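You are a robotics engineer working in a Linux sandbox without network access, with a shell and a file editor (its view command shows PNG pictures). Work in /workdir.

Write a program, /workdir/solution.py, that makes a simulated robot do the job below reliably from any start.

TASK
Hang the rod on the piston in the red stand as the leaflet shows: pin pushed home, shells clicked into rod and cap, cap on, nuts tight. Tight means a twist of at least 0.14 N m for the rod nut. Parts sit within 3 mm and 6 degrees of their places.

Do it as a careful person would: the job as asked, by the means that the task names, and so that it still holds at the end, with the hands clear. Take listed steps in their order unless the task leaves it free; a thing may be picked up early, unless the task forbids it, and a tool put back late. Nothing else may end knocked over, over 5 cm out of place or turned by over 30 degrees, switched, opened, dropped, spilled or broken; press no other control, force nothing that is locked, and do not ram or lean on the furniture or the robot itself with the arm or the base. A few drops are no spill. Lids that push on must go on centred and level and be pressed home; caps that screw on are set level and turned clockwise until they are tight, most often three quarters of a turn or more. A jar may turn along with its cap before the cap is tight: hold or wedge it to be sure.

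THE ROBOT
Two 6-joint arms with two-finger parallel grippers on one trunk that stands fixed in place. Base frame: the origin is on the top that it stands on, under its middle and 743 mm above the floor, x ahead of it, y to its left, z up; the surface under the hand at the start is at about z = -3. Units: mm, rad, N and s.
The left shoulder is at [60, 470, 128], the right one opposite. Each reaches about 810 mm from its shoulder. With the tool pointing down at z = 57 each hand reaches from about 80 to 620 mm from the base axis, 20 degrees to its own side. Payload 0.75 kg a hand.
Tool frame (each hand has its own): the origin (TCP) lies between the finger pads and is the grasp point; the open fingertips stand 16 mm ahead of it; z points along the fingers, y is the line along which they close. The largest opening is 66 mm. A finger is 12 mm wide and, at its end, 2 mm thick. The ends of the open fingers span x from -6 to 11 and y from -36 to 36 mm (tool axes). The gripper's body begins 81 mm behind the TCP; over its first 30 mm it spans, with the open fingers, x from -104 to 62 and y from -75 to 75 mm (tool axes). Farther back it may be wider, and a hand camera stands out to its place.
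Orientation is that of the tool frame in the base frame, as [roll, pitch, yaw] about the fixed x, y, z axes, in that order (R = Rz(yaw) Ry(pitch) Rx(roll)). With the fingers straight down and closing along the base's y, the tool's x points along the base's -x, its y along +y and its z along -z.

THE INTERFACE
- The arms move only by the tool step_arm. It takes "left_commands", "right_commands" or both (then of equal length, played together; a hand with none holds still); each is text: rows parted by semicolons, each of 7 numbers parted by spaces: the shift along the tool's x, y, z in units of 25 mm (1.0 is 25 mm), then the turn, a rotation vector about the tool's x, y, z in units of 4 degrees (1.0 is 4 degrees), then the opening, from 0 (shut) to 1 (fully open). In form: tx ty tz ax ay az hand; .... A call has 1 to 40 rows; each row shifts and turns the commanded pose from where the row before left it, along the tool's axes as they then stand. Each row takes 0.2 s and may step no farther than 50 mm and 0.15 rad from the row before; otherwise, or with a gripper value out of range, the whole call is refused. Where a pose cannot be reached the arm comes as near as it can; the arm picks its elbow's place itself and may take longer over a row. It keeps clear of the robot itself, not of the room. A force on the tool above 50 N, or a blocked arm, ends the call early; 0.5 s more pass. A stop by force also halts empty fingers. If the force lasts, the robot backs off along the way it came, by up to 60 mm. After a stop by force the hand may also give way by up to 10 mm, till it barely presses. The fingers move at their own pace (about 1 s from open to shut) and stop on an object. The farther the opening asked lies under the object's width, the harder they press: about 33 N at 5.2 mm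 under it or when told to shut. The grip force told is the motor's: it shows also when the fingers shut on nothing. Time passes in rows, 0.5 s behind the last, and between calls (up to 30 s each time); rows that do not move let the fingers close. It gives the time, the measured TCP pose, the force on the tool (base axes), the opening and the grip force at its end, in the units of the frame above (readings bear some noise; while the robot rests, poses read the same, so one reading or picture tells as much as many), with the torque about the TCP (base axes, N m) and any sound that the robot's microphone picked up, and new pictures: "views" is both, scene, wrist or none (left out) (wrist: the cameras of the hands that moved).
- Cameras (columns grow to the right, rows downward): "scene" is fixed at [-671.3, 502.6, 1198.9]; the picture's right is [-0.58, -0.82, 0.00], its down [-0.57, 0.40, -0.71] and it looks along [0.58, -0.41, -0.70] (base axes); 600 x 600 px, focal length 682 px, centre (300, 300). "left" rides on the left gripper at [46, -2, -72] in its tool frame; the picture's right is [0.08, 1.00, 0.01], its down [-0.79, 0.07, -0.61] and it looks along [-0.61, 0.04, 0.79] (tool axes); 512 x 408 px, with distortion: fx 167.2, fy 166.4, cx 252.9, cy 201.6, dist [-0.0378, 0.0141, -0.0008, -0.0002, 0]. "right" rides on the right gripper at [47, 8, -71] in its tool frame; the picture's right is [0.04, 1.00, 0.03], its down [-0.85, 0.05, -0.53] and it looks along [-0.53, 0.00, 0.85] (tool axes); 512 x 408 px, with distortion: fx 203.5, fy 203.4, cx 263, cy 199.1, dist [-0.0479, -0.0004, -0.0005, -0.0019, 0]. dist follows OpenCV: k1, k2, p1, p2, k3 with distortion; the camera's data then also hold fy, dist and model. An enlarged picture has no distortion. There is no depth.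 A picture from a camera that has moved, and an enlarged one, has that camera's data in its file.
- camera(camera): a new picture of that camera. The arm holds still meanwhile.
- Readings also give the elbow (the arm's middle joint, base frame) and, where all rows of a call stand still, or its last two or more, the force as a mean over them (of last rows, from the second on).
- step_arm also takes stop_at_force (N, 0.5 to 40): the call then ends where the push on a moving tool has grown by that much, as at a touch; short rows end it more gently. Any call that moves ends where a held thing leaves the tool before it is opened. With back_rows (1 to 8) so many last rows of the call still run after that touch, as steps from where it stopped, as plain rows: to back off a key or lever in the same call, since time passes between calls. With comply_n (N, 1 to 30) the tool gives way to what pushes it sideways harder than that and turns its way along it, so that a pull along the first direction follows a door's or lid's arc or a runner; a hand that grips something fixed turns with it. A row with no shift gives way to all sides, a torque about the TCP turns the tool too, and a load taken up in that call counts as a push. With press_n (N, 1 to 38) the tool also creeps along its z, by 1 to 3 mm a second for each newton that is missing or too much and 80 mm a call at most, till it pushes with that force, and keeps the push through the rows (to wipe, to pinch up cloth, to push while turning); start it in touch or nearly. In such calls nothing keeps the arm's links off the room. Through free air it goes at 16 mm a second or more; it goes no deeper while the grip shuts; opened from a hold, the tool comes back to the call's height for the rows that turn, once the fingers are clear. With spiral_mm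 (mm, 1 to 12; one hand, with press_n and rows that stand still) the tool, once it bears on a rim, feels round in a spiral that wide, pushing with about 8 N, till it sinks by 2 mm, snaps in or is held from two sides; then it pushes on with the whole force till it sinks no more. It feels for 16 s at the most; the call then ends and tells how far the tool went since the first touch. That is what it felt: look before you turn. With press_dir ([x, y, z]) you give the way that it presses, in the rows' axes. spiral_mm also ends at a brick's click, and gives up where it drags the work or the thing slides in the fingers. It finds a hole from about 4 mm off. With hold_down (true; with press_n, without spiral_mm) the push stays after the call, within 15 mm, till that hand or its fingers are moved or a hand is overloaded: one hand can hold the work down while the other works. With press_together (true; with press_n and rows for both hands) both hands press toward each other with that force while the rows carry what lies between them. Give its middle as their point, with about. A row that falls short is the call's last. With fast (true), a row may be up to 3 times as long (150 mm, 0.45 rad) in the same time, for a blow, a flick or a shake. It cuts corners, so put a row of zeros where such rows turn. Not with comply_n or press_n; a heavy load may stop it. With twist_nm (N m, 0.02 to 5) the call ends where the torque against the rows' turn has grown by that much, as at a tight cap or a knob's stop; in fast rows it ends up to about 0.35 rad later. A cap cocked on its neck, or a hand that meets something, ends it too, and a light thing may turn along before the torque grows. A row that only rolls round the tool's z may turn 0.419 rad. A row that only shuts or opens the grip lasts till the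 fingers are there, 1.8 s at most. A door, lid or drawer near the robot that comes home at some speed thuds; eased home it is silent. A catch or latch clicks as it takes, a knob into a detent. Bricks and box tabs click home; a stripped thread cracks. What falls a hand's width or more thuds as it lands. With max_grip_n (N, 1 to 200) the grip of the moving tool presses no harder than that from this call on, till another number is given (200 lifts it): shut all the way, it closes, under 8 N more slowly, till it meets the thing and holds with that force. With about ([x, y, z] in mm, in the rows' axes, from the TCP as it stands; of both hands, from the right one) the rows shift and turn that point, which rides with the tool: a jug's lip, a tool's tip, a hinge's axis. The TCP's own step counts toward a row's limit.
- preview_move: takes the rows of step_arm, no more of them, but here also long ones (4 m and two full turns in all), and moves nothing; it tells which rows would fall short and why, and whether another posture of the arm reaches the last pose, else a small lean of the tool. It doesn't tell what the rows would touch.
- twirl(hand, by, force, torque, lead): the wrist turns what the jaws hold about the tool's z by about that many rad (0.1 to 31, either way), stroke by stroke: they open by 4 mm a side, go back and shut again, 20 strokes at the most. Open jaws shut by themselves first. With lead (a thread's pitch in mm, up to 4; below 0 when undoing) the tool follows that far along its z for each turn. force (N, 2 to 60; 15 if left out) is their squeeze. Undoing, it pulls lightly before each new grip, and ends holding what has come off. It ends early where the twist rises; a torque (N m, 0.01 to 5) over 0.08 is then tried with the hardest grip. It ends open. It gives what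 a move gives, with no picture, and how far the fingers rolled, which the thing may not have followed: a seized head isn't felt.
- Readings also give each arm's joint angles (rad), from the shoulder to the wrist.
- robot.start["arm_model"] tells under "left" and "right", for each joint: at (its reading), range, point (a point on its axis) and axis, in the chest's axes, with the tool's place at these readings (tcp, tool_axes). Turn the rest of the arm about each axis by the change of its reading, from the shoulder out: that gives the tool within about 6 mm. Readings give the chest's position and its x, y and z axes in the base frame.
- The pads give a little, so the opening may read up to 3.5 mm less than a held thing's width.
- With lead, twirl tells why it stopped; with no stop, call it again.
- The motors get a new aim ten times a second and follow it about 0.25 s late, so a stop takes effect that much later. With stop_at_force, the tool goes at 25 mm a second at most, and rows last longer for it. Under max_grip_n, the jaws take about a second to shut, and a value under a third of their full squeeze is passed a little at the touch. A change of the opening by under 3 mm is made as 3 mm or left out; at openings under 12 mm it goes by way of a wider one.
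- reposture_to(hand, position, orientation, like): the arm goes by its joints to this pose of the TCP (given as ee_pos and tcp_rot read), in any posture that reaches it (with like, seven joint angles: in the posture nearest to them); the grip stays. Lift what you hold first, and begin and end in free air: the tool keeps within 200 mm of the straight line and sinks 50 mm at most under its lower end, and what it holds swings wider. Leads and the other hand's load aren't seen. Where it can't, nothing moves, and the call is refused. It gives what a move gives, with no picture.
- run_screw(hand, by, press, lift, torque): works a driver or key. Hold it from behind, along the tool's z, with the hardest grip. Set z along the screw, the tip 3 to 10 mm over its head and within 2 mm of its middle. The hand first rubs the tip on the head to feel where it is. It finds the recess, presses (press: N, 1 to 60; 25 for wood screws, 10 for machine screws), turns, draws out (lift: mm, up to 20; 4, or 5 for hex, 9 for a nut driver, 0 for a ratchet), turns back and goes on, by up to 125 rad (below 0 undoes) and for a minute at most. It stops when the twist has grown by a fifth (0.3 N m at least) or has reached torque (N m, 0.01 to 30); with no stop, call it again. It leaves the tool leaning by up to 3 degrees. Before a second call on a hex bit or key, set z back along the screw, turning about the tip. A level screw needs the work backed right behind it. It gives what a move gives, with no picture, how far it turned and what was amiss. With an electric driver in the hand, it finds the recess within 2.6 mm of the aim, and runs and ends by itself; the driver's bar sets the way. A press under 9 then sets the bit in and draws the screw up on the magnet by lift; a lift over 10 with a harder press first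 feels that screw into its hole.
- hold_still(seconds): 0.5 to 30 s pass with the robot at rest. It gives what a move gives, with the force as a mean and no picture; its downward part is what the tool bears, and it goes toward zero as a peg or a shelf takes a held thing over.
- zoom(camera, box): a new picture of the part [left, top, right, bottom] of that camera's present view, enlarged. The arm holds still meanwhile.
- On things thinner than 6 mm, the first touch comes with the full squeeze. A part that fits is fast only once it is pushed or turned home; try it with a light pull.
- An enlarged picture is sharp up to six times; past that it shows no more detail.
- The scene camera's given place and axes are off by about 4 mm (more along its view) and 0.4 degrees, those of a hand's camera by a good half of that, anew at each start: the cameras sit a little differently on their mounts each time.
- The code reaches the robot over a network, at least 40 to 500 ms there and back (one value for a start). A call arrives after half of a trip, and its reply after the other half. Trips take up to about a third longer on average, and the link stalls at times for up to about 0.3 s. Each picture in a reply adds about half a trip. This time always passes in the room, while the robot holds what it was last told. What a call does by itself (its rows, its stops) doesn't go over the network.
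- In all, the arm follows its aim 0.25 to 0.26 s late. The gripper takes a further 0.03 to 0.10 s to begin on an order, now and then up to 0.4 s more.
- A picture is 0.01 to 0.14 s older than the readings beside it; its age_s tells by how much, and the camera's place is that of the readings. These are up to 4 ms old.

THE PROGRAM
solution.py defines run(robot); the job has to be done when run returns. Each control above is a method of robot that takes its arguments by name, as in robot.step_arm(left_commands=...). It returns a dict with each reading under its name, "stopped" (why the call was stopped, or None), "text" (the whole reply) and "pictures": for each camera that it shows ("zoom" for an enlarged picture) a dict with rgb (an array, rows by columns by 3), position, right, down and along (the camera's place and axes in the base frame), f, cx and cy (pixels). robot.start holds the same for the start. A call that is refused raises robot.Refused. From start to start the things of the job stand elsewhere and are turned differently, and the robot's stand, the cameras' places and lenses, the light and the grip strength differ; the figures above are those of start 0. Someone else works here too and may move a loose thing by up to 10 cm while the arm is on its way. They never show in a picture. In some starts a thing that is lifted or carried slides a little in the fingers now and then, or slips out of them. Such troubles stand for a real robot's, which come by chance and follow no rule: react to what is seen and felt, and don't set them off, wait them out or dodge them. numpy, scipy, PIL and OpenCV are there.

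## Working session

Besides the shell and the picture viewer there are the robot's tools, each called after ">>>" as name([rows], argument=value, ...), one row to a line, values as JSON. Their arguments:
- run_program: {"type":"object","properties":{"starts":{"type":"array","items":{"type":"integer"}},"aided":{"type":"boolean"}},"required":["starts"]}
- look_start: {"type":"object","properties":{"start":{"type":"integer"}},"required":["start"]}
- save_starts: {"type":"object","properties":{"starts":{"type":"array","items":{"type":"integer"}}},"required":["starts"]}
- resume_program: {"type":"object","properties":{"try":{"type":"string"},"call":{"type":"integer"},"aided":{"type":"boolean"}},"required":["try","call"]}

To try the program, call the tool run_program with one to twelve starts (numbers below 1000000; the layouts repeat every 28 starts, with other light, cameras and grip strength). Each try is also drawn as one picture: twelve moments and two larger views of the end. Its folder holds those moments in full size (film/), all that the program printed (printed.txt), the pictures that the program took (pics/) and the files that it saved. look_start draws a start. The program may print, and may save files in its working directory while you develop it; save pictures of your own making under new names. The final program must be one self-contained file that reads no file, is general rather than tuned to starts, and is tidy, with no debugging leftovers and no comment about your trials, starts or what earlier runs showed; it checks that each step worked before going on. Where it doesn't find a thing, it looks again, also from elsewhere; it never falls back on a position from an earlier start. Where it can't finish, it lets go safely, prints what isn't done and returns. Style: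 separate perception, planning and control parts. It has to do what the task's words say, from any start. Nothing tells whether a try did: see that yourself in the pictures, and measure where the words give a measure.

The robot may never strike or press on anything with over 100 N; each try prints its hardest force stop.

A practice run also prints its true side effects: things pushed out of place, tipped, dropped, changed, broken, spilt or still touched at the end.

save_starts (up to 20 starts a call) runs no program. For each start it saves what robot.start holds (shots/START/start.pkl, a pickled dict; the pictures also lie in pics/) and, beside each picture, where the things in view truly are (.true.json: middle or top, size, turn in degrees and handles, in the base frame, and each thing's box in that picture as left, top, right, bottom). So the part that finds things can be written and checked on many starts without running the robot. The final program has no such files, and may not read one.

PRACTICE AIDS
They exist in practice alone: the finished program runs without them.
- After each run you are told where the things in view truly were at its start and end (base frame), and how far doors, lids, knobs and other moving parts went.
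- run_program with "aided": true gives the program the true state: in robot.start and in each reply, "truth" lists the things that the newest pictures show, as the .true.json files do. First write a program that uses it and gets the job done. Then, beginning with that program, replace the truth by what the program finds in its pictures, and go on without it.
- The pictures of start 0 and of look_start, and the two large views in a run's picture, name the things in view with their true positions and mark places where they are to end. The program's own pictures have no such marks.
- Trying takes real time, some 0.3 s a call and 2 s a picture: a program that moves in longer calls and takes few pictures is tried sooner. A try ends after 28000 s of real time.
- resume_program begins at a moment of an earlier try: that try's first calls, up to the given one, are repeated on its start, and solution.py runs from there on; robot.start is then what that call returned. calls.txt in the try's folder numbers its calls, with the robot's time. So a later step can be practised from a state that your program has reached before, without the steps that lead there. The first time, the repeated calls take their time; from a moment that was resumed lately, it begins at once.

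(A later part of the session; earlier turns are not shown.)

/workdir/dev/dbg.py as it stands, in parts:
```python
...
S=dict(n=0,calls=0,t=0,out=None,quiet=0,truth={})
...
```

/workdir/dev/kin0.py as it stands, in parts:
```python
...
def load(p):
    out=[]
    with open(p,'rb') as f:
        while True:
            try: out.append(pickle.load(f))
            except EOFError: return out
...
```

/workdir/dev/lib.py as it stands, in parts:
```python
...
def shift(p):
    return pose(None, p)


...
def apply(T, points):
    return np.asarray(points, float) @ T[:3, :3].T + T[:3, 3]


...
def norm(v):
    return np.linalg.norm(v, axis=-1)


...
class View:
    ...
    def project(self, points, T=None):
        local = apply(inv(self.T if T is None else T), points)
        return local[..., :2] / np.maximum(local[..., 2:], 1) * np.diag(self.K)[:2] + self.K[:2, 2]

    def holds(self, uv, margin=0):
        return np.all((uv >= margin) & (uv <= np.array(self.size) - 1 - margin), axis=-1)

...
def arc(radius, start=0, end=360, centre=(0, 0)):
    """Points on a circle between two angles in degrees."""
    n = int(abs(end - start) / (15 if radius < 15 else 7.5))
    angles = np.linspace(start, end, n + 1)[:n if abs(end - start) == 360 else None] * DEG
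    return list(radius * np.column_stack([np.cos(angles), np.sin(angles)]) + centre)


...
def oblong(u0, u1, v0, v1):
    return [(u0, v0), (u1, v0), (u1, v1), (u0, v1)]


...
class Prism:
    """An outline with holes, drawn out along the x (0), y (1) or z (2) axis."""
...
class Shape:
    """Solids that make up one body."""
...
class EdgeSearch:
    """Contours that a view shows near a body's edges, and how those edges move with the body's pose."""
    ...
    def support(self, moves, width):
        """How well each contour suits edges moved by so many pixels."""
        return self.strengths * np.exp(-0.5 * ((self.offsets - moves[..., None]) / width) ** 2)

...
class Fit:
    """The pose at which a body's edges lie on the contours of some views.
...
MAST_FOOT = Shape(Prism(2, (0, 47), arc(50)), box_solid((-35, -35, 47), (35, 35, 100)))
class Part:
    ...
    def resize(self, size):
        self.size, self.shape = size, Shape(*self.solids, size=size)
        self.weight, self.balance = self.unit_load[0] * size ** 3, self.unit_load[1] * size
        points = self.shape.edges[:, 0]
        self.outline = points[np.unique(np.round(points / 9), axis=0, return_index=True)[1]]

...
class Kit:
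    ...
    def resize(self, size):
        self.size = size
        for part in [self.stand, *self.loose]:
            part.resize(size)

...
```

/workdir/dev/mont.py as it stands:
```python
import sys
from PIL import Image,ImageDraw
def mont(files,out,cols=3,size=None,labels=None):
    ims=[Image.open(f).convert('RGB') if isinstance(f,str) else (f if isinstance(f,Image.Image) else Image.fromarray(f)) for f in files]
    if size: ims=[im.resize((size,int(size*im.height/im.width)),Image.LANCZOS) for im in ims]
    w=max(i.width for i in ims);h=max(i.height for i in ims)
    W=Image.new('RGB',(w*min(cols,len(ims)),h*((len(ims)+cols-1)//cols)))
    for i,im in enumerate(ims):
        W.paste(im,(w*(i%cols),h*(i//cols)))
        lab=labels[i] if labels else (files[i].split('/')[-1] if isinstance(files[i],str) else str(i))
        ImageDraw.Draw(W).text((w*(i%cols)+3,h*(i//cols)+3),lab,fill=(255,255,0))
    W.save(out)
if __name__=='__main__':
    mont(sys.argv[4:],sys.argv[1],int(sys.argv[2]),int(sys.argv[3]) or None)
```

```bash
cd /workdir; for n in 4 10 15; do echo == $n; sed -n '/CHECKPOINT cal/,$p' runs/014_start$n/out.txt | cut -c1-190; done; grep -h -E "rejected|finger" runs/014_start4/out.txt | cut -c1-150
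```

```text
== 4
[54 151s c23] CHECKPOINT cal call 54
[55 174s c23] travel left [-1.75 0.07 1.72 0.68 1.25 -1.98] [100. 45. 196.]
[59 184s c24] travel right [ 0.84 0.45 1.32 0.64 1.61 -1.63] [273. -51. 167.]
[62 184s c24] fit13 measure_stand stand sc 0.53 [473, 414, 466] [ 7.4 2.86 2.89 -0.06 0.02 -0.31] sl [0.41 0.16 0.34]
[62 184s c24] fit14 measure_stand stand sc 0.57 [285, 213, 406] [ 0.05 -0. 0.05 0. 0. 0.03] sl [0.36 0.13 0.32]
[62 184s c25] stand [ 7.43 2.81 2.97 -0.05 0.02 -0.28] 0.99
[62 184s c25] CHECKPOINT stand call 62
[63 192s c25] travel left [-1.2 -0. 2.08 0.02 1.12 -1. ] [180. 172. 83.]
[67 194s c26] fit15 sight rod sc 0.27 [369, 347] [-0.19 3.07 5.07 0.23 0.26 -0.35] sl [0.15 0.51]
[70 199s c26] fit16 sight rod sc 0.26 [329, 328] [-0.27 -0.28 -0.36 -0.25 0.65 -1.32] sl [0.31 0.36]
[72 204s c26] settle left 1 err [-0.12 -0.07 0.21] deg 0.33
[75 208s c26] push left 3 missing -0.03 err [-0.39 0.02 -0.02] deg 0.20 F [0.9, -0.5, 1.6]
[78 220s c26] travel right [-0.01 -0.35 1.45 0. 1.86 -0. ] [ 326. -462. 376.]
[79 228s c26] travel left [-1.11 0.78 0.96 -0.49 0.51 0.76] [ 347. -183. 137.]
[81 234s c26] travel right [ 0.41 -0.17 1.97 0.5 1.15 -0.01] [ 352. -246. 203.]
[86 234s c27] fit17 sight rod sc 0.54 [174, 236, 305] [-2.98 -0.57 3.39 0.38 -0.75 1.36] sl [0.41 0.57 0.23]
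[90 240s c27] fit18 sight rod sc 0.52 [175, 238, 263] [ 0.33 0.05 0.05 -0.04 -0.01 -0.05] sl [0.38 0.58 0.3 ]
[92 246s c27] settle right 1 err [-0.29 0.52 -0.33] deg 0.29
[93 248s c27] push right 1 missing -0.92 err [ 0.44 -0.03 -1.07] deg 0.22 F [1.8, -0.8, 1.1]
[98 263s c27] travel left [-0. -0.36 1.47 -0. 1.84 -0. ] [327. 468. 369.]
[99 271s c27] travel right [ 1.32 0.49 0.81 -0.09 1.89 -0.26] [194. -7. 249.]
[102 285s c28] travel left [-1.75 0.12 2.43 1.98 0.98 1.3 ] [141. 72. 104.]
[107 287s c29] fit19 align stand sc 0.48 [286, 409, 360] [-0.01 0.02 0.02 -0. -0. -0.01] sl [1.32 0.17 0.14]
[107 287s c29] fit20 align rod sc 0.50 [162, 206, 321] [-0.46 -2.57 -1.95 -3.29 -0.11 0.08] sl [0.02 0.1 0.17]
[107 287s c29] align rod in stand [ 2.45 -7.05 138.29 -2.82 -0.55 -0.12] w 20.50
[107 287s c29]    TRUTH studded rod [182.0, -15.0, 209.0] -2.00 3 [123.0, 296.0]
[109 294s c29] settle right 1 err [ 0.02 -0.05 0.78] deg 0.37
[113 300s c29]   >> step_arm stopped in row 2 (right hand): the held thing left the tool; the commanded pose is now the measured one
[113 300s c29] Traceback (most recent call last):
  File "solution.py", line 19, in run
    else: getattr(j,s)();truth('rod','pin','shell','cap','nut','piston')
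          ~~~~~~~~~~~~^^
  File "/workdir/dev/lib.py", line 1732, in hang_rod
    self.feed(arm, shift(35 * k * EZ) @ T, nose, -EZ, 4)
    ~~~~~~~~~^^^^^^^^^^^^^^^^^^^^^^^^^^^^^^^^^^^^^^^^^^^
  File "/workdir/dev/lib.py", line 1723, in feed
    return arm.push(T @ inv(arm.hold), direction, force, apply(arm.hold, nose))
           ~~~~~~~~^^^^^^^^^^^^^^^^^^^^^^^^^^^^^^^^^^^^^^^^^^^^^^^^^^^^^^^^^^^^
  File "/workdir/dev/dbg.py", line 35, in g
    c=S['calls'];r=f(self,*a,**k);after(self,r,S['calls']-c,*a,**k);return r
                   ~^^^^^^^^^^^^^
  File "/workdir/dev/lib.py", line 1386, in push
    self.send([c + effort * lead for c in commands], rest=int(effort > 0))
    ~~~~~~~~~^^^^^^^^^^^^^^^^^^^^^^^^^^^^^^^^^^^^^^^^^^^^^^^^^^^^^^^^^^^^^
  File "/workdir/dev/lib.py", line 1314, in send
    raise Failed(f"the {self.hand} arm stopped: {reply['stopped'] or 'out of reach'}")
lib.Failed: the right arm stopped: stopped in row 2 (right hand): the held thing left the tool; the commanded pose is now the measured one

== 10
[54 139s c25] CHECKPOINT cal call 54
[55 164s c25] travel left [-0.96 0.26 1.42 -0.47 1.48 1.59] [233. 64. 202.]
[59 173s c26] travel right [ 1.69 -0.07 1.87 -0.5 1.07 1.65] [ 90. -62. 202.]
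[62 173s c26] fit13 measure_stand stand sc 0.51 [513, 415, 480] [-1.76 -3.58 0.09 0.07 -0.04 0.54] sl [0.19 0.33 0.09] k 1.00
[62 173s c27] fit14 measure_stand stand sc 0.54 [277, 339, 444] [ 0.02 -0. 0.01 0. -0. -0. ] sl [0.16 0.34 0.1 ]
[62 173s c27] stand [-1.7 -3.52 -0.14 0.07 -0.04 0.53] 0.97
[62 173s c27] CHECKPOINT stand call 62
[63 184s c28] travel left [-1.62 -0.19 2.31 0.06 1.02 -1.73] [ 55. 213. 80.]
[67 186s c28] fit15 sight rod sc 0.60 [376, 351] [ 0.55 -3.76 -4.06 -0.34 0.13 0.15] sl [0.17 0.85]
[70 190s c28] fit16 sight rod sc 0.60 [343, 288] [ 0.24 -0.54 -0.16 -0.07 -0.09 -0.01] sl [0.34 0.56]
[72 194s c28] settle left 1 err [-0.5 -0.1 -0.16] deg 0.40
[73 195s c28] push left 1 missing 0.14 err [-0.33 0.58 0.14] deg 0.44 F [0.2, -1.1, 3.3]
[76 206s c28] travel left [-1.15 -0.34 2.47 -0.71 0.51 0.59] [138. 150. 125.]
[78 214s c29] travel right [1.18 0.26 1.66 0.98 0.66 0.58] [163. 71. 171.]
[83 214s c29] fit17 sight rod sc 0.53 [216, 248, 257] [ 0.82 -0.45 0.09 0.31 -0.36 -0.55] sl [0.48 0.6 0.59]
[87 219s c29] fit18 sight rod sc 0.53 [206, 250, 257] [ 0.52 0.36 0.18 -0.04 0.05 0.03] sl [0.28 0.75 0.39]
[89 223s c30] settle right 1 err [ 0.57 -0.27 -0.19] deg 0.10
[90 224s c30] push right 1 missing -0.34 err [0.13 1. 0.58] deg 0.09 F [-1.7, -7.0, -0.6]
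[95 238s c30] travel right [ 1.29 0.33 1.12 0.18 1.49 -0.38] [161. 21. 237.]
[98 250s c30] travel left [-2.01 0.23 2.19 1.42 1.23 2.33] [ 91. 84. 110.]
[103 252s c31] fit19 align stand sc 0.43 [440, 462, 43] [-0.02 -0.02 -0. 0. -0.01 -0. ] sl [0.53 0.69 0.33]
[103 252s c31] fit20 align rod sc 0.45 [183, 489, 297] [-0.07 0.62 0.76 -0.05 -0.13 0.2 ] sl [0.08 0.11 0.21]
[103 252s c31] align rod in stand [ 1.54 1.68 135.12 0.29 -0.03 0.05] w 20.20
[103 252s c31]    TRUTH studded rod [160.0, 25.0, 200.0] 6.00 0 [117.0, 283.0]
[111 263s c31] settle right 7 err [ 0.51 -0.08 -0.54] deg 0.39
[123 278s c31] push right 12 missing -1.99 err [-1.21 -0.41 -1.99] deg 0.25 F [-1.1, 1.2, 0.6]
[126 278s c32] fit21 align stand sc 0.47 [278, 419, 46] [-0.03 -0.02 0.01 -0.01 -0.01 -0.01] sl [0.36 0.68 0.26]
[126 278s c32] fit22 align rod sc 0.50 [143, 324, 170] [ 0.01 -0.09 -0.84 0.17 0.08 -0.08] sl [0.05 0.04 0.15]
[126 278s c32] align rod in stand [-1.27 -0.02 72.14 -0.03 0.22 0.02] w 20.20
[126 278s c32]    TRUTH studded rod [157.0, 24.0, 137.0] 6.00 0 [54.0, 220.0]
[130 284s c32] settle right 3 err [-0.11 0.01 -0.78] deg 0.27
[150 308s c32] push right 20 missing 1.23 err [0.46 0.74 1.23] deg 0.26 F [-1.3, 0.4, 9.0]
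[153 308s c32] fit23 align stand sc 0.43 [325, 358, 32] [-0.02 -0.01 0. -0.02 -0. -0.01] sl [0.38 0.61 0.22]
[153 308s c32] fit24 align rod sc 0.47 [127, 247, 101] [-0.04 -0.32 0.34 -0.22 -0.01 -0.05] sl [0.05 0.04 0.09]
[153 308s c32] align rod in stand [ 0.6 0.05 40.41 0.01 -0.14 0. ] w 20.20
[153 308s c32]    TRUTH studded rod [159.0, 24.0, 106.0] 6.00 0 [22.0, 189.0]
[159 317s c33] fit25 hang_rod rod sc 0.51 [324, 175, 193] [-0.04 -0.16 -0.3 0.3 0.04 0.05] sl [0.29 0.61 0.06]
[159 317s c33]    TRUTH studded rod [159.0, 24.0, 106.0] 6.00 0 [22.0, 189.0]
[159 317s c33]    TRUTH wrist pin [115.0, 341.0, 17.0] -84.00 90 [7.0, 26.0]
[159 317s c33]    TRUTH rod cap [399.0, -263.0, 10.0] 169.00 0 [-5.0, 25.0]
[159 317s c33]    TRUTH bearing shell [296.0, -94.0, 6.0] 97.00 0 [-5.0, 17.0]
[159 317s c33]    TRUTH bearing shell [305.0, -28.0, 6.0] 140.00 0 [-5.0, 17.0]
[159 317s c33]    TRUTH rod nut [262.0, -267.0, 1.0] 164.00 0 [-5.0, 7.0]
[159 317s c33]    TRUTH rod nut [188.0, -123.0, 1.0] -65.00 0 [-5.0, 7.0]
[159 317s c33]    TRUTH bare piston [158.0, 24.0, 33.0] -174.00 0 [7.0, 59.0]
[159 317s c33] CHECKPOINT hang_rod call 159
== 15
[54 132s c19] CHECKPOINT cal call 54
[55 150s c20] travel left [-0.83 0.61 1.23 -0.83 1.67 -1.42] [262. 30. 135.]
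[59 159s c20] travel left [ 0. -0.34 1.45 -0. 1.85 -0. ] [326. 467. 371.]
[60 165s c20] travel right [0.8 0.41 1.34 0.69 1.68 2.45] [263. -79. 178.]
[63 165s c21] fit13 measure_stand stand sc 0.50 [476, 437, 501] [ 1.37 -0.36 1.15 0. -0.01 -0.35] sl [0.1 0.18 0.13]
[63 165s c21] fit14 measure_stand stand sc 0.49 [460, 326, 492] [ 0.01 -0. 0.02 -0. -0. 0.01] sl [0.1 0.19 0.13]
[63 165s c21] stand [ 1.39 -0.36 1.2 -0. -0.01 -0.34] 1.00
[63 165s c21] CHECKPOINT stand call 63
[64 174s c22] travel left [-1.18 0.06 2. 0.01 1.11 -1.25] [188. 153. 82.]
[68 175s c23] fit15 sight rod sc 0.59 [380, 368] [-0.29 -0.92 1.75 0.52 0.28 -0.11] sl [0.44 0.23]
[71 178s c23] fit16 sight rod sc 0.58 [346, 296] [-0.04 -0.03 -0.16 -0.03 0.06 -0.03] sl [0.3 0.4]
[74 183s c23] settle left 2 err [ 0.28 -0.57 0.18] deg 0.35
[76 185s c23] push left 2 missing -0.31 err [-0.35 0.1 -0.31] deg 0.39 F [1.1, -0.6, 2.0]
[79 195s c23] travel right [-0. -0.35 1.45 -0. 1.86 0. ] [ 319. -471. 371.]
[80 201s c23] travel left [-0.94 0.42 1.57 -0.82 0.67 1.34] [323. -38. 123.]
[82 209s c23] travel right [ 0.79 -0.07 2. 0.67 0.67 0.38] [ 312. -111. 181.]
[87 209s c24] fit17 sight rod sc 0.50 [189, 289, 207] [ 4.85 0.08 4.02 -0.13 -0.03 0. ] sl [0.08 0.2 0.19]
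[91 213s c24] fit18 sight rod sc 0.53 [181, 289, 180] [ 0.22 0. 0.11 -0.03 -0. 0.05] sl [0.07 0.12 0.35]
[93 216s c24] settle right 1 err [0.68 0.03 0.37] deg 0.17
[94 217s c24] push right 1 missing 0.15 err [0.71 0.76 1.06] deg 0.45 F [-2.5, -3.2, 1.0]
[99 230s c24] travel left [ 0. -0.36 1.46 -0. 1.85 -0. ] [322. 467. 372.]
[100 238s c24] travel right [ 1.36 0.36 1.03 0. 1.77 -0.21] [156. -25. 245.]
[102 246s c25] travel left [-0.91 0.84 0.97 -0.92 1.87 -1.56] [229. -0. 114.]
[107 248s c26] fit19 align stand sc 0.45 [170, 465, 287] [ 0.02 -0.01 0.02 0.01 0.01 0.01] sl [0.63 0.16 0.19]
[107 248s c26] fit20 align rod sc 0.42 [170, 228, 163] [-0.1 -0.05 0.09 0.13 0.2 0.18] sl [0.07 0.05 0.09]
[107 248s c26] align rod in stand [ -0.62 -0. 137.18 0.09 0.45 -0.37] w 20.90
[107 248s c26]    TRUTH studded rod [151.0, -28.0, 208.0] -2.00 0 [123.0, 294.0]
[110 253s c26] settle right 2 err [ 0.16 -0.13 0.39] deg 0.13
[130 275s c26] push right 20 missing -0.65 err [-0.67 -1.16 -0.65] deg 0.37 F [2.1, 9.1, -2.1]
[133 275s c26] fit21 align stand sc 0.48 [162, 437, 311] [ 0.01 -0.01 0.02 -0. 0.01 -0. ] sl [0.12 0.24 0.23]
[133 275s c26] fit22 align rod sc 0.42 [154, 469, 153] [ 0.06 0.13 -0.08 0.13 -0.18 0.12] sl [0.04 0.09 0.07]
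[133 275s c26] align rod in stand [-0.32 -0.81 76.08 -0.18 -0.02 0.22] w 20.90
[133 275s c26]    TRUTH studded rod [151.0, -28.0, 147.0] -2.00 0 [62.0, 233.0]
[138 281s c26] settle right 4 err [-0.39 0.17 -0.05] deg 0.30
[157 302s c27] push right 19 missing 1.65 err [-0.43 -0.16 1.65] deg 0.10 F [-0.2, 0.5, 10.6]
[160 302s c27] fit23 align stand sc 0.46 [183, 438, 298] [ 0.01 0. 0.01 -0.01 0. -0. ] sl [0.23 0.12 0.32]
[160 302s c27] fit24 align rod sc 0.45 [170, 220, 114] [-0.07 0.1 -0.09 0.04 0.07 -0.08] sl [0.05 0.1 0.04]
[160 302s c27] align rod in stand [-0.66 -0. 41.39 0.07 0.13 -0.03] w 20.90
[160 302s c27]    TRUTH studded rod [151.0, -28.0, 113.0] -2.00 0 [27.0, 198.0]
[166 311s c27] fit25 hang_rod rod sc 0.54 [239, 190, 227] [-0.04 0.14 -0.15 0.07 -0.19 -0.03] sl [0.14 0.17 0.32]
[166 311s c27]    TRUTH studded rod [151.0, -28.0, 113.0] -2.00 0 [27.0, 198.0]
[166 311s c27]    TRUTH wrist pin [153.0, 292.0, 21.0] -92.00 90 [12.0, 30.0]
[166 311s c27]    TRUTH rod cap [228.0, -123.0, 15.0] 83.00 0 [-1.0, 30.0]
[166 311s c27]    TRUTH bearing shell [295.0, -262.0, 10.0] -163.00 0 [-1.0, 22.0]
[166 311s c27]    TRUTH bearing shell [178.0, -241.0, 10.0] 135.00 4 [-2.0, 23.0]
[166 311s c27]    TRUTH rod nut [56.0, -311.0, 5.0] -26.00 0 [-1.0, 11.0]
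[166 311s c27]    TRUTH rod nut [244.0, -60.0, 5.0] 42.00 0 [-1.0, 11.0]
[166 311s c27]    TRUTH bare piston [151.0, -28.0, 38.0] 178.00 0 [11.0, 65.0]
[166 311s c27] CHECKPOINT hang_rod call 166
[19 37s c2] fit1 find_fingertips sc 0.57 [131] [ 1.43 -0.9 -1.28 0.03 0.01 -0.03] sl [0.]
[19 37s c2] fit2 find_fingertips sc 0.56 [135] [ 1.43 -0.87 -1.4 0.04 0.06 0. ] sl [0.]
[19 37s c2] fit3 find_fingertips sc 0.54 [147] [ 1.34 -0.83 -1.31 0.12 -0.02 0.05] sl [0.]
[19 37s c2] fit4 find_fingertips sc 0.57 [131] [ 0.01 -0.03 0.01 0.04 0. -0.02] sl [0.]
[19 37s c2] fit5 find_fingertips sc 0.56 [135] [ 0.01 -0. -0.1 0.04 0.06 0. ] sl [0.]
[19 37s c2] fit6 find_fingertips sc 0.54 [147] [-0.09 0.04 -0.01 0.12 -0.01 0.05] sl [0.]
[31 80s c4] cal rejected left [ -1.7 -0.43 0.22 11.26 -10.5 -17.34]
[41 102s c4] fit7 find_fingertips sc 0.51 [140] [ 1.72 0.49 2.71 -0.03 0.23 0.11] sl [0.01]
[41 102s c4] fit8 find_fingertips sc 0.52 [154] [ 1.75 0.47 2.53 -0.24 0.1 0.02] sl [0.01]
[41 102s c5] fit9 find_fingertips sc 0.57 [148] [ 1.66 0.48 2.62 -0.26 0.09 0.03] sl [0.01]
[41 102s c5] fit10 find_fingertips sc 0.51 [140] [ 0. 0.01 0.1 -0.03 0.24 0.11] sl [0.01]
[41 102s c5] fit11 find_fingertips sc 0.52 [154] [ 0.03 -0.01 -0.05 -0.24 0.1 0.02] sl [0.01]
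[41 102s c5] fit12 find_fingertips sc 0.57 [148] [-0.05 0. 0.02 -0.26 0.09 0.03] sl [0.01]
```

```bash
cd /workdir && python3 dev/mont.py view/a.png 1 1400 runs/014_start4/fit016.jpg runs/014_start4/fit018.jpg runs/014_start4/fit020.jpg
```

```text
(no output)
```

View /workdir/view/a.png

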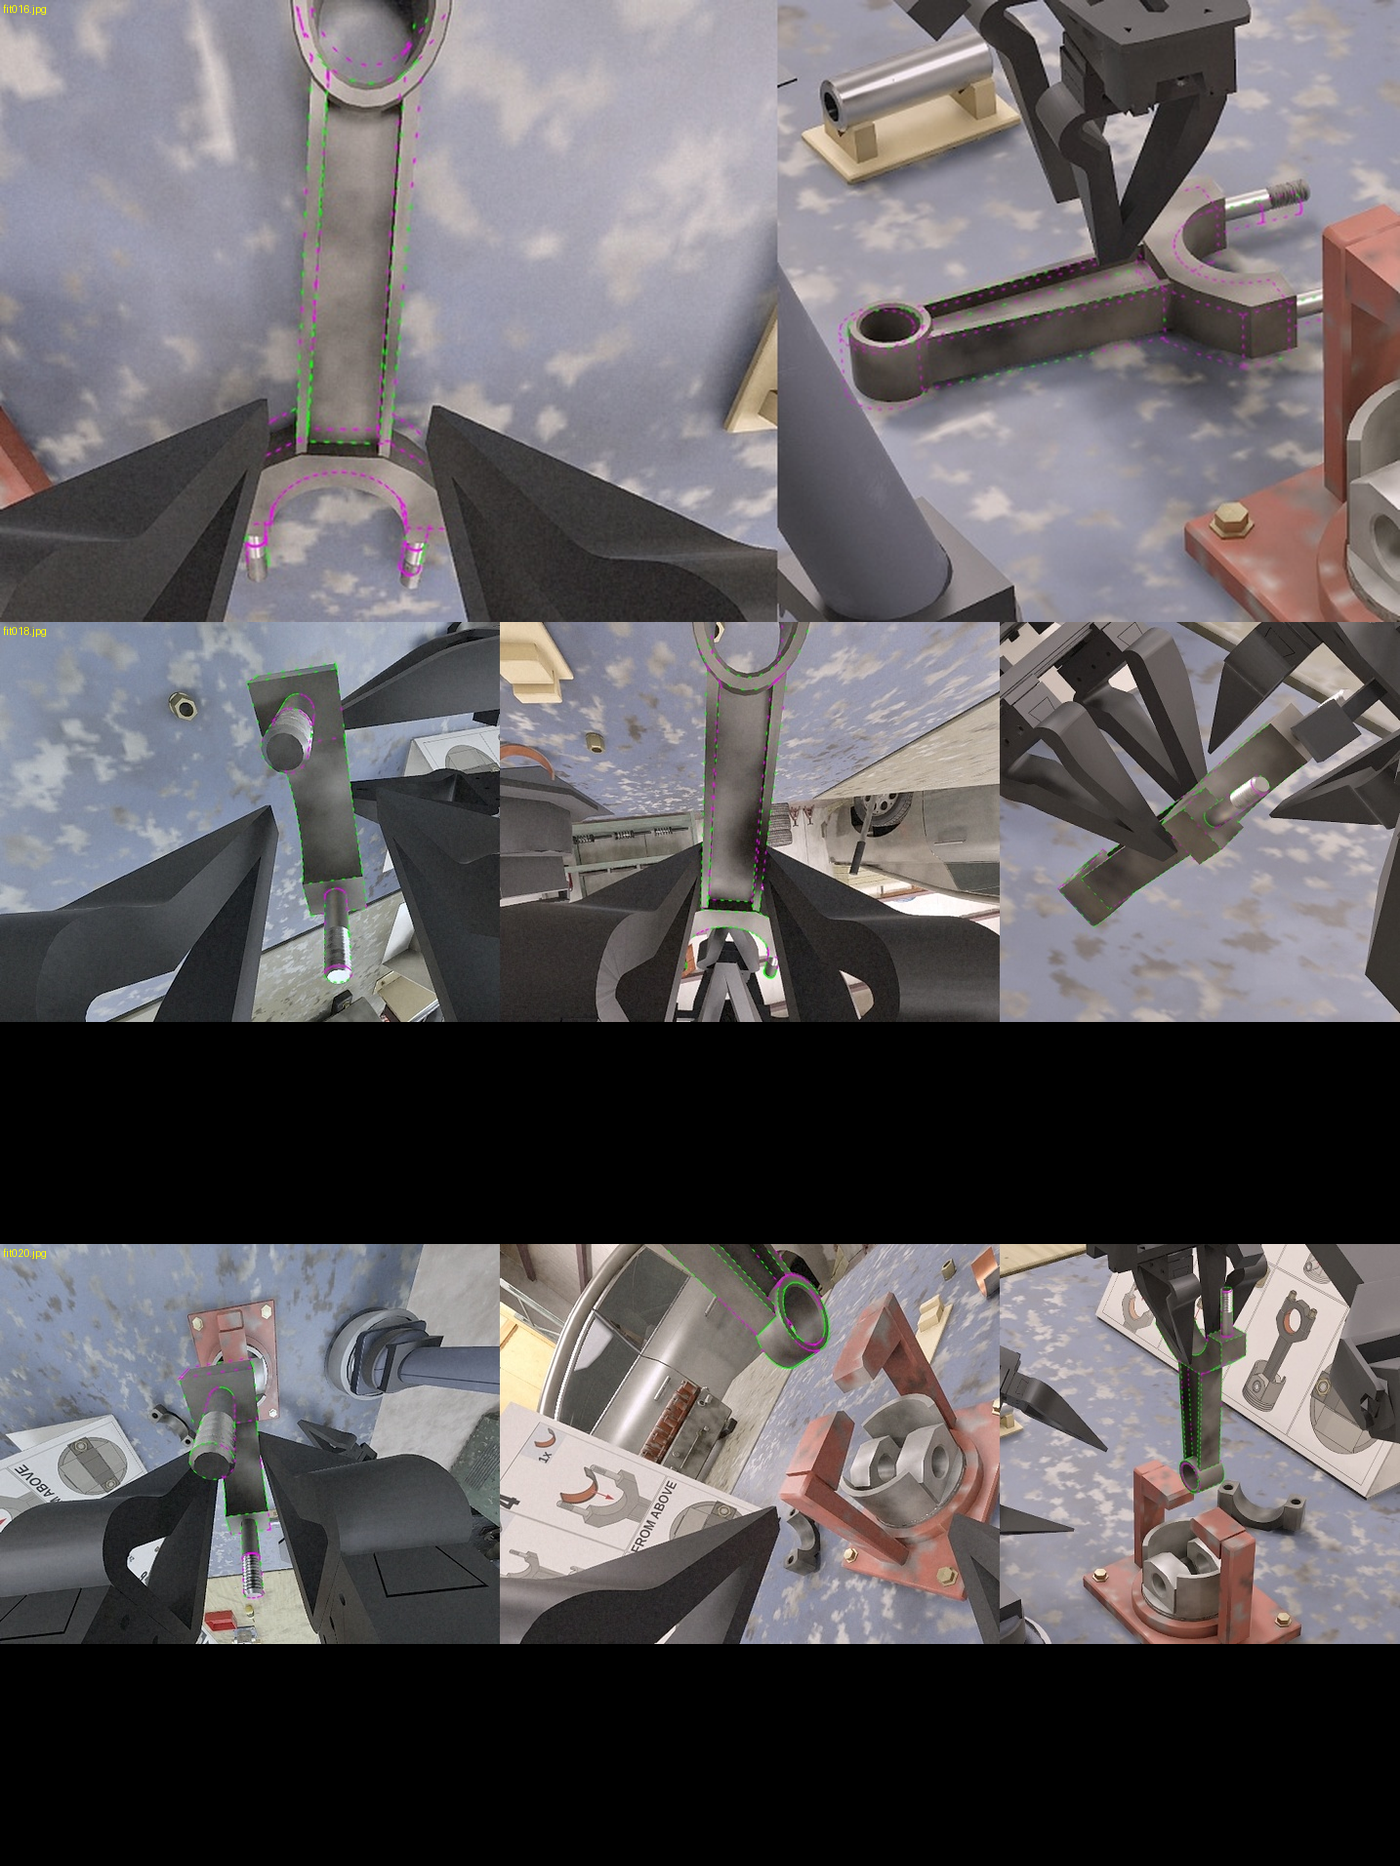

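```bash
cd /workdir/dev && cat > t10.py <<'E'
from dbg import *
from mont import mont
S['quiet']=1
from scipy.optimize import minimize
cs=[pickle.load(open(f'/workdir/runs/{r}/ck_cal.pkl','rb'))[0] for r in ('014_start4','014_start10','014_start15','012_start9')]
cs=[getattr(c,'cell',c) for c in cs]
def shape(r=48,h=46,r0=52,h0=3,a=36,b=32,h2=62): return Shape(Prism(2,(0,h0),arc(r0)),Prism(2,(h0,h),arc(r)),Prism(2,(h,h2),oblong(-a,a,-b,b)))
ims=[]
for c in cs:
    vs=[v for v in c.bench.views if v.holds(v.project([0,0,30]),20) and (np.array([0,0,30])-v.T[:3,3])@v.T[:3,2]>0]
    for v in vs: v.blockers=[b for b in v.blockers if norm(b[0].high-MAST_FOOT.high)>1]
    f=Fit(shape(),vs,shift([0,0,c.bench.z+3]),[6,6,4,.001,.001,.01],.5);print(len(vs),f.score,f.T[:3,3],c.bench.z)
    v=vs[0];e=f.searches[0];im=cv2.resize((255*(v.rgb/255.)**.6).astype(np.uint8),None,fx=2,fy=2,interpolation=cv2.INTER_CUBIC)
    for u,w in (e.uv+.5)*2-.5: cv2.circle(im,(int(u*16),int(w*16)),10,(0,255,0),-1,cv2.LINE_AA,4)
    u,w=(v.project(apply(f.T,[0,0,35]))*2).astype(int);ims.append(np.pad(im,((250,250),(250,250),(0,0)))[w+30:w+470,u+50:u+450])
mont(ims,'/workdir/view/a.png',4)
E
python3 t10.py
```

```text
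9 0.2579428610411626 [10.91 -0.62  2.64] 2.1642157137180966
11 0.2736042763379082 [ 3.89 -6.27 -4.54] -4.7517851780403735
6 0.2661316037869511 [ 6.23 -2.67  0.68] 0.26710399995605805
10 0.28566663201835085 [-0.48 -0.94  0.03] -1.159323194164518
```

View /workdir/view/a.png

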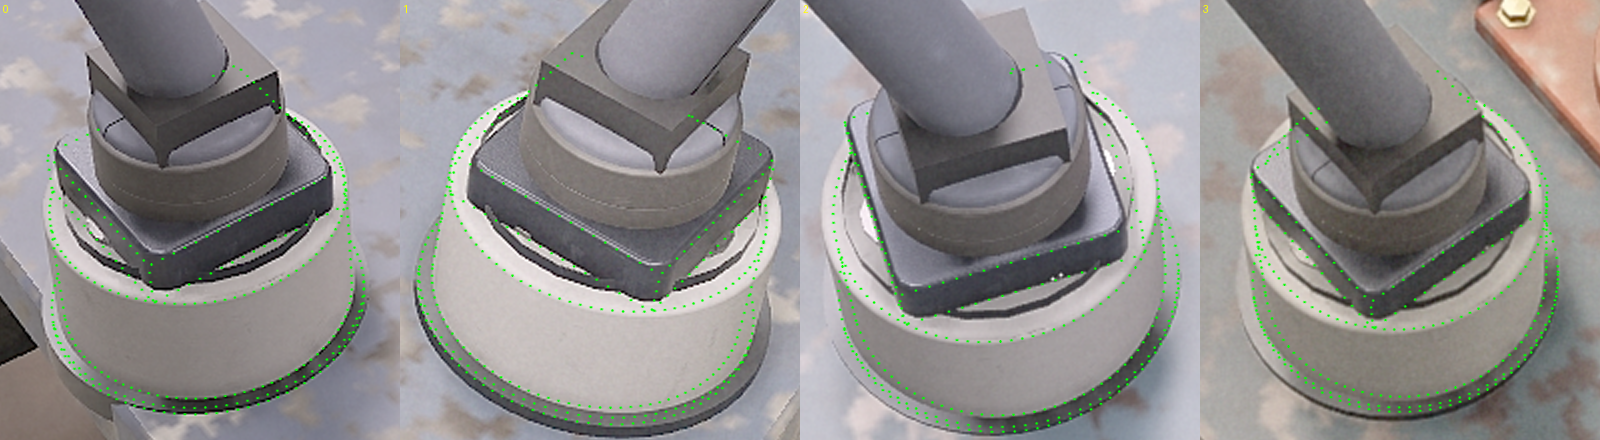

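```bash
cd /workdir/dev && cat > t10.py <<'E'
from dbg import *
from mont import mont
S['quiet']=1
cs=[pickle.load(open(f'/workdir/runs/{r}/ck_cal.pkl','rb'))[0] for r in ('014_start4','014_start10','014_start15','012_start9')]
cs=[getattr(c,'cell',c) for c in cs]
def shape(r,h,r0,h0,a,b,h2,e,h3): return Shape(Prism(2,(0,h0),arc(r0)),Prism(2,(h0,h),arc(r)),Prism(2,(h,h2),oblong(-a,a,-b,b)),Prism(2,(h2,h2+20),arc(32)),Prism(2,(h3-10,h3),oblong(-e,e,-e,e)))
V=[]
for c in cs:
    vs=[v for v in c.bench.views if v.holds(v.project([0,0,30]),20) and (np.array([0,0,30])-v.T[:3,3])@v.T[:3,2]>0]
    for v in vs: v.blockers=[b for b in v.blockers if norm(b[0].high-MAST_FOOT.high)>1]
    V.append(vs[:7])
p=np.array([50,46,55,4,35,35,62,22.5,100.]);T=[shift(x) for x in ([10,0,2.5],[2,-5,-4.5],[4,-2,.5],[-2,0,-1])]
for it in range(3):
    F=[Fit(shape(*p),vs,t,np.array([2,2,1,.001,.001,.005])/(1+it),.4) for vs,t in zip(V,T)];T=[f.T for f in F];print(p,[(round(f.score,2),f.T[:3,3].round(1)) for f in F])
    def sc(p):
        s=0;sh=shape(*p)
        for f in F:
            g=copy.copy(f);g.shape=sh
            for i in range(len(f.views)):
                e=EdgeSearch(g,i)
                if e.count>8: s+=(e.support(np.zeros(e.count),.8).max(1)*e.length).sum()/e.length.sum()/e.pixel
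        return s
    for i in range(len(p)):
        ds=np.array([-2,-1,0,1,2])/(1+it);p[i]+=ds[np.argmax([sc(p+d*np.eye(len(p))[i]) for d in ds])]
print(p,[c.bench.z for c in cs])
E
python3 t10.py
```

```text
[ 50.   46.   55.    4.   35.   35.   62.   22.5 100. ] [(np.float64(0.3), array([11.8,  2.3,  2.8])), (np.float64(0.29), array([ 0.9, -5.5, -1.7])), (np.float64(0.3), array([ 4.3, -0.2,  1.4])), (np.float64(0.3), array([-2.3,  0.5,  2.1]))]
[ 50.   45.   56.    2.   34.   34.   64.   21.5 101. ] [(np.float64(0.35), array([11.9,  2.6,  2.5])), (np.float64(0.38), array([ 1.3, -5.6, -1.2])), (np.float64(0.38), array([ 4.5, -0.2,  1. ])), (np.float64(0.34), array([-2.6,  0.4,  1.7]))]
[ 50.   45.   55.5   1.5  34.   33.5  64.5  22.  101.5] [(np.float64(0.38), array([12. ,  2.6,  2.4])), (np.float64(0.39), array([ 1.3, -5.6, -1. ])), (np.float64(0.39), array([ 4.5, -0.3,  0.8])), (np.float64(0.35), array([-2.6,  0.4,  1.6]))]
[ 49.67  44.67  55.17   0.83  34.    33.5   64.5   22.   101.5 ] [np.float64(2.1642157137180966), np.float64(-4.7517851780403735), np.float64(0.26710399995605805), np.float64(-1.159323194164518)]
```

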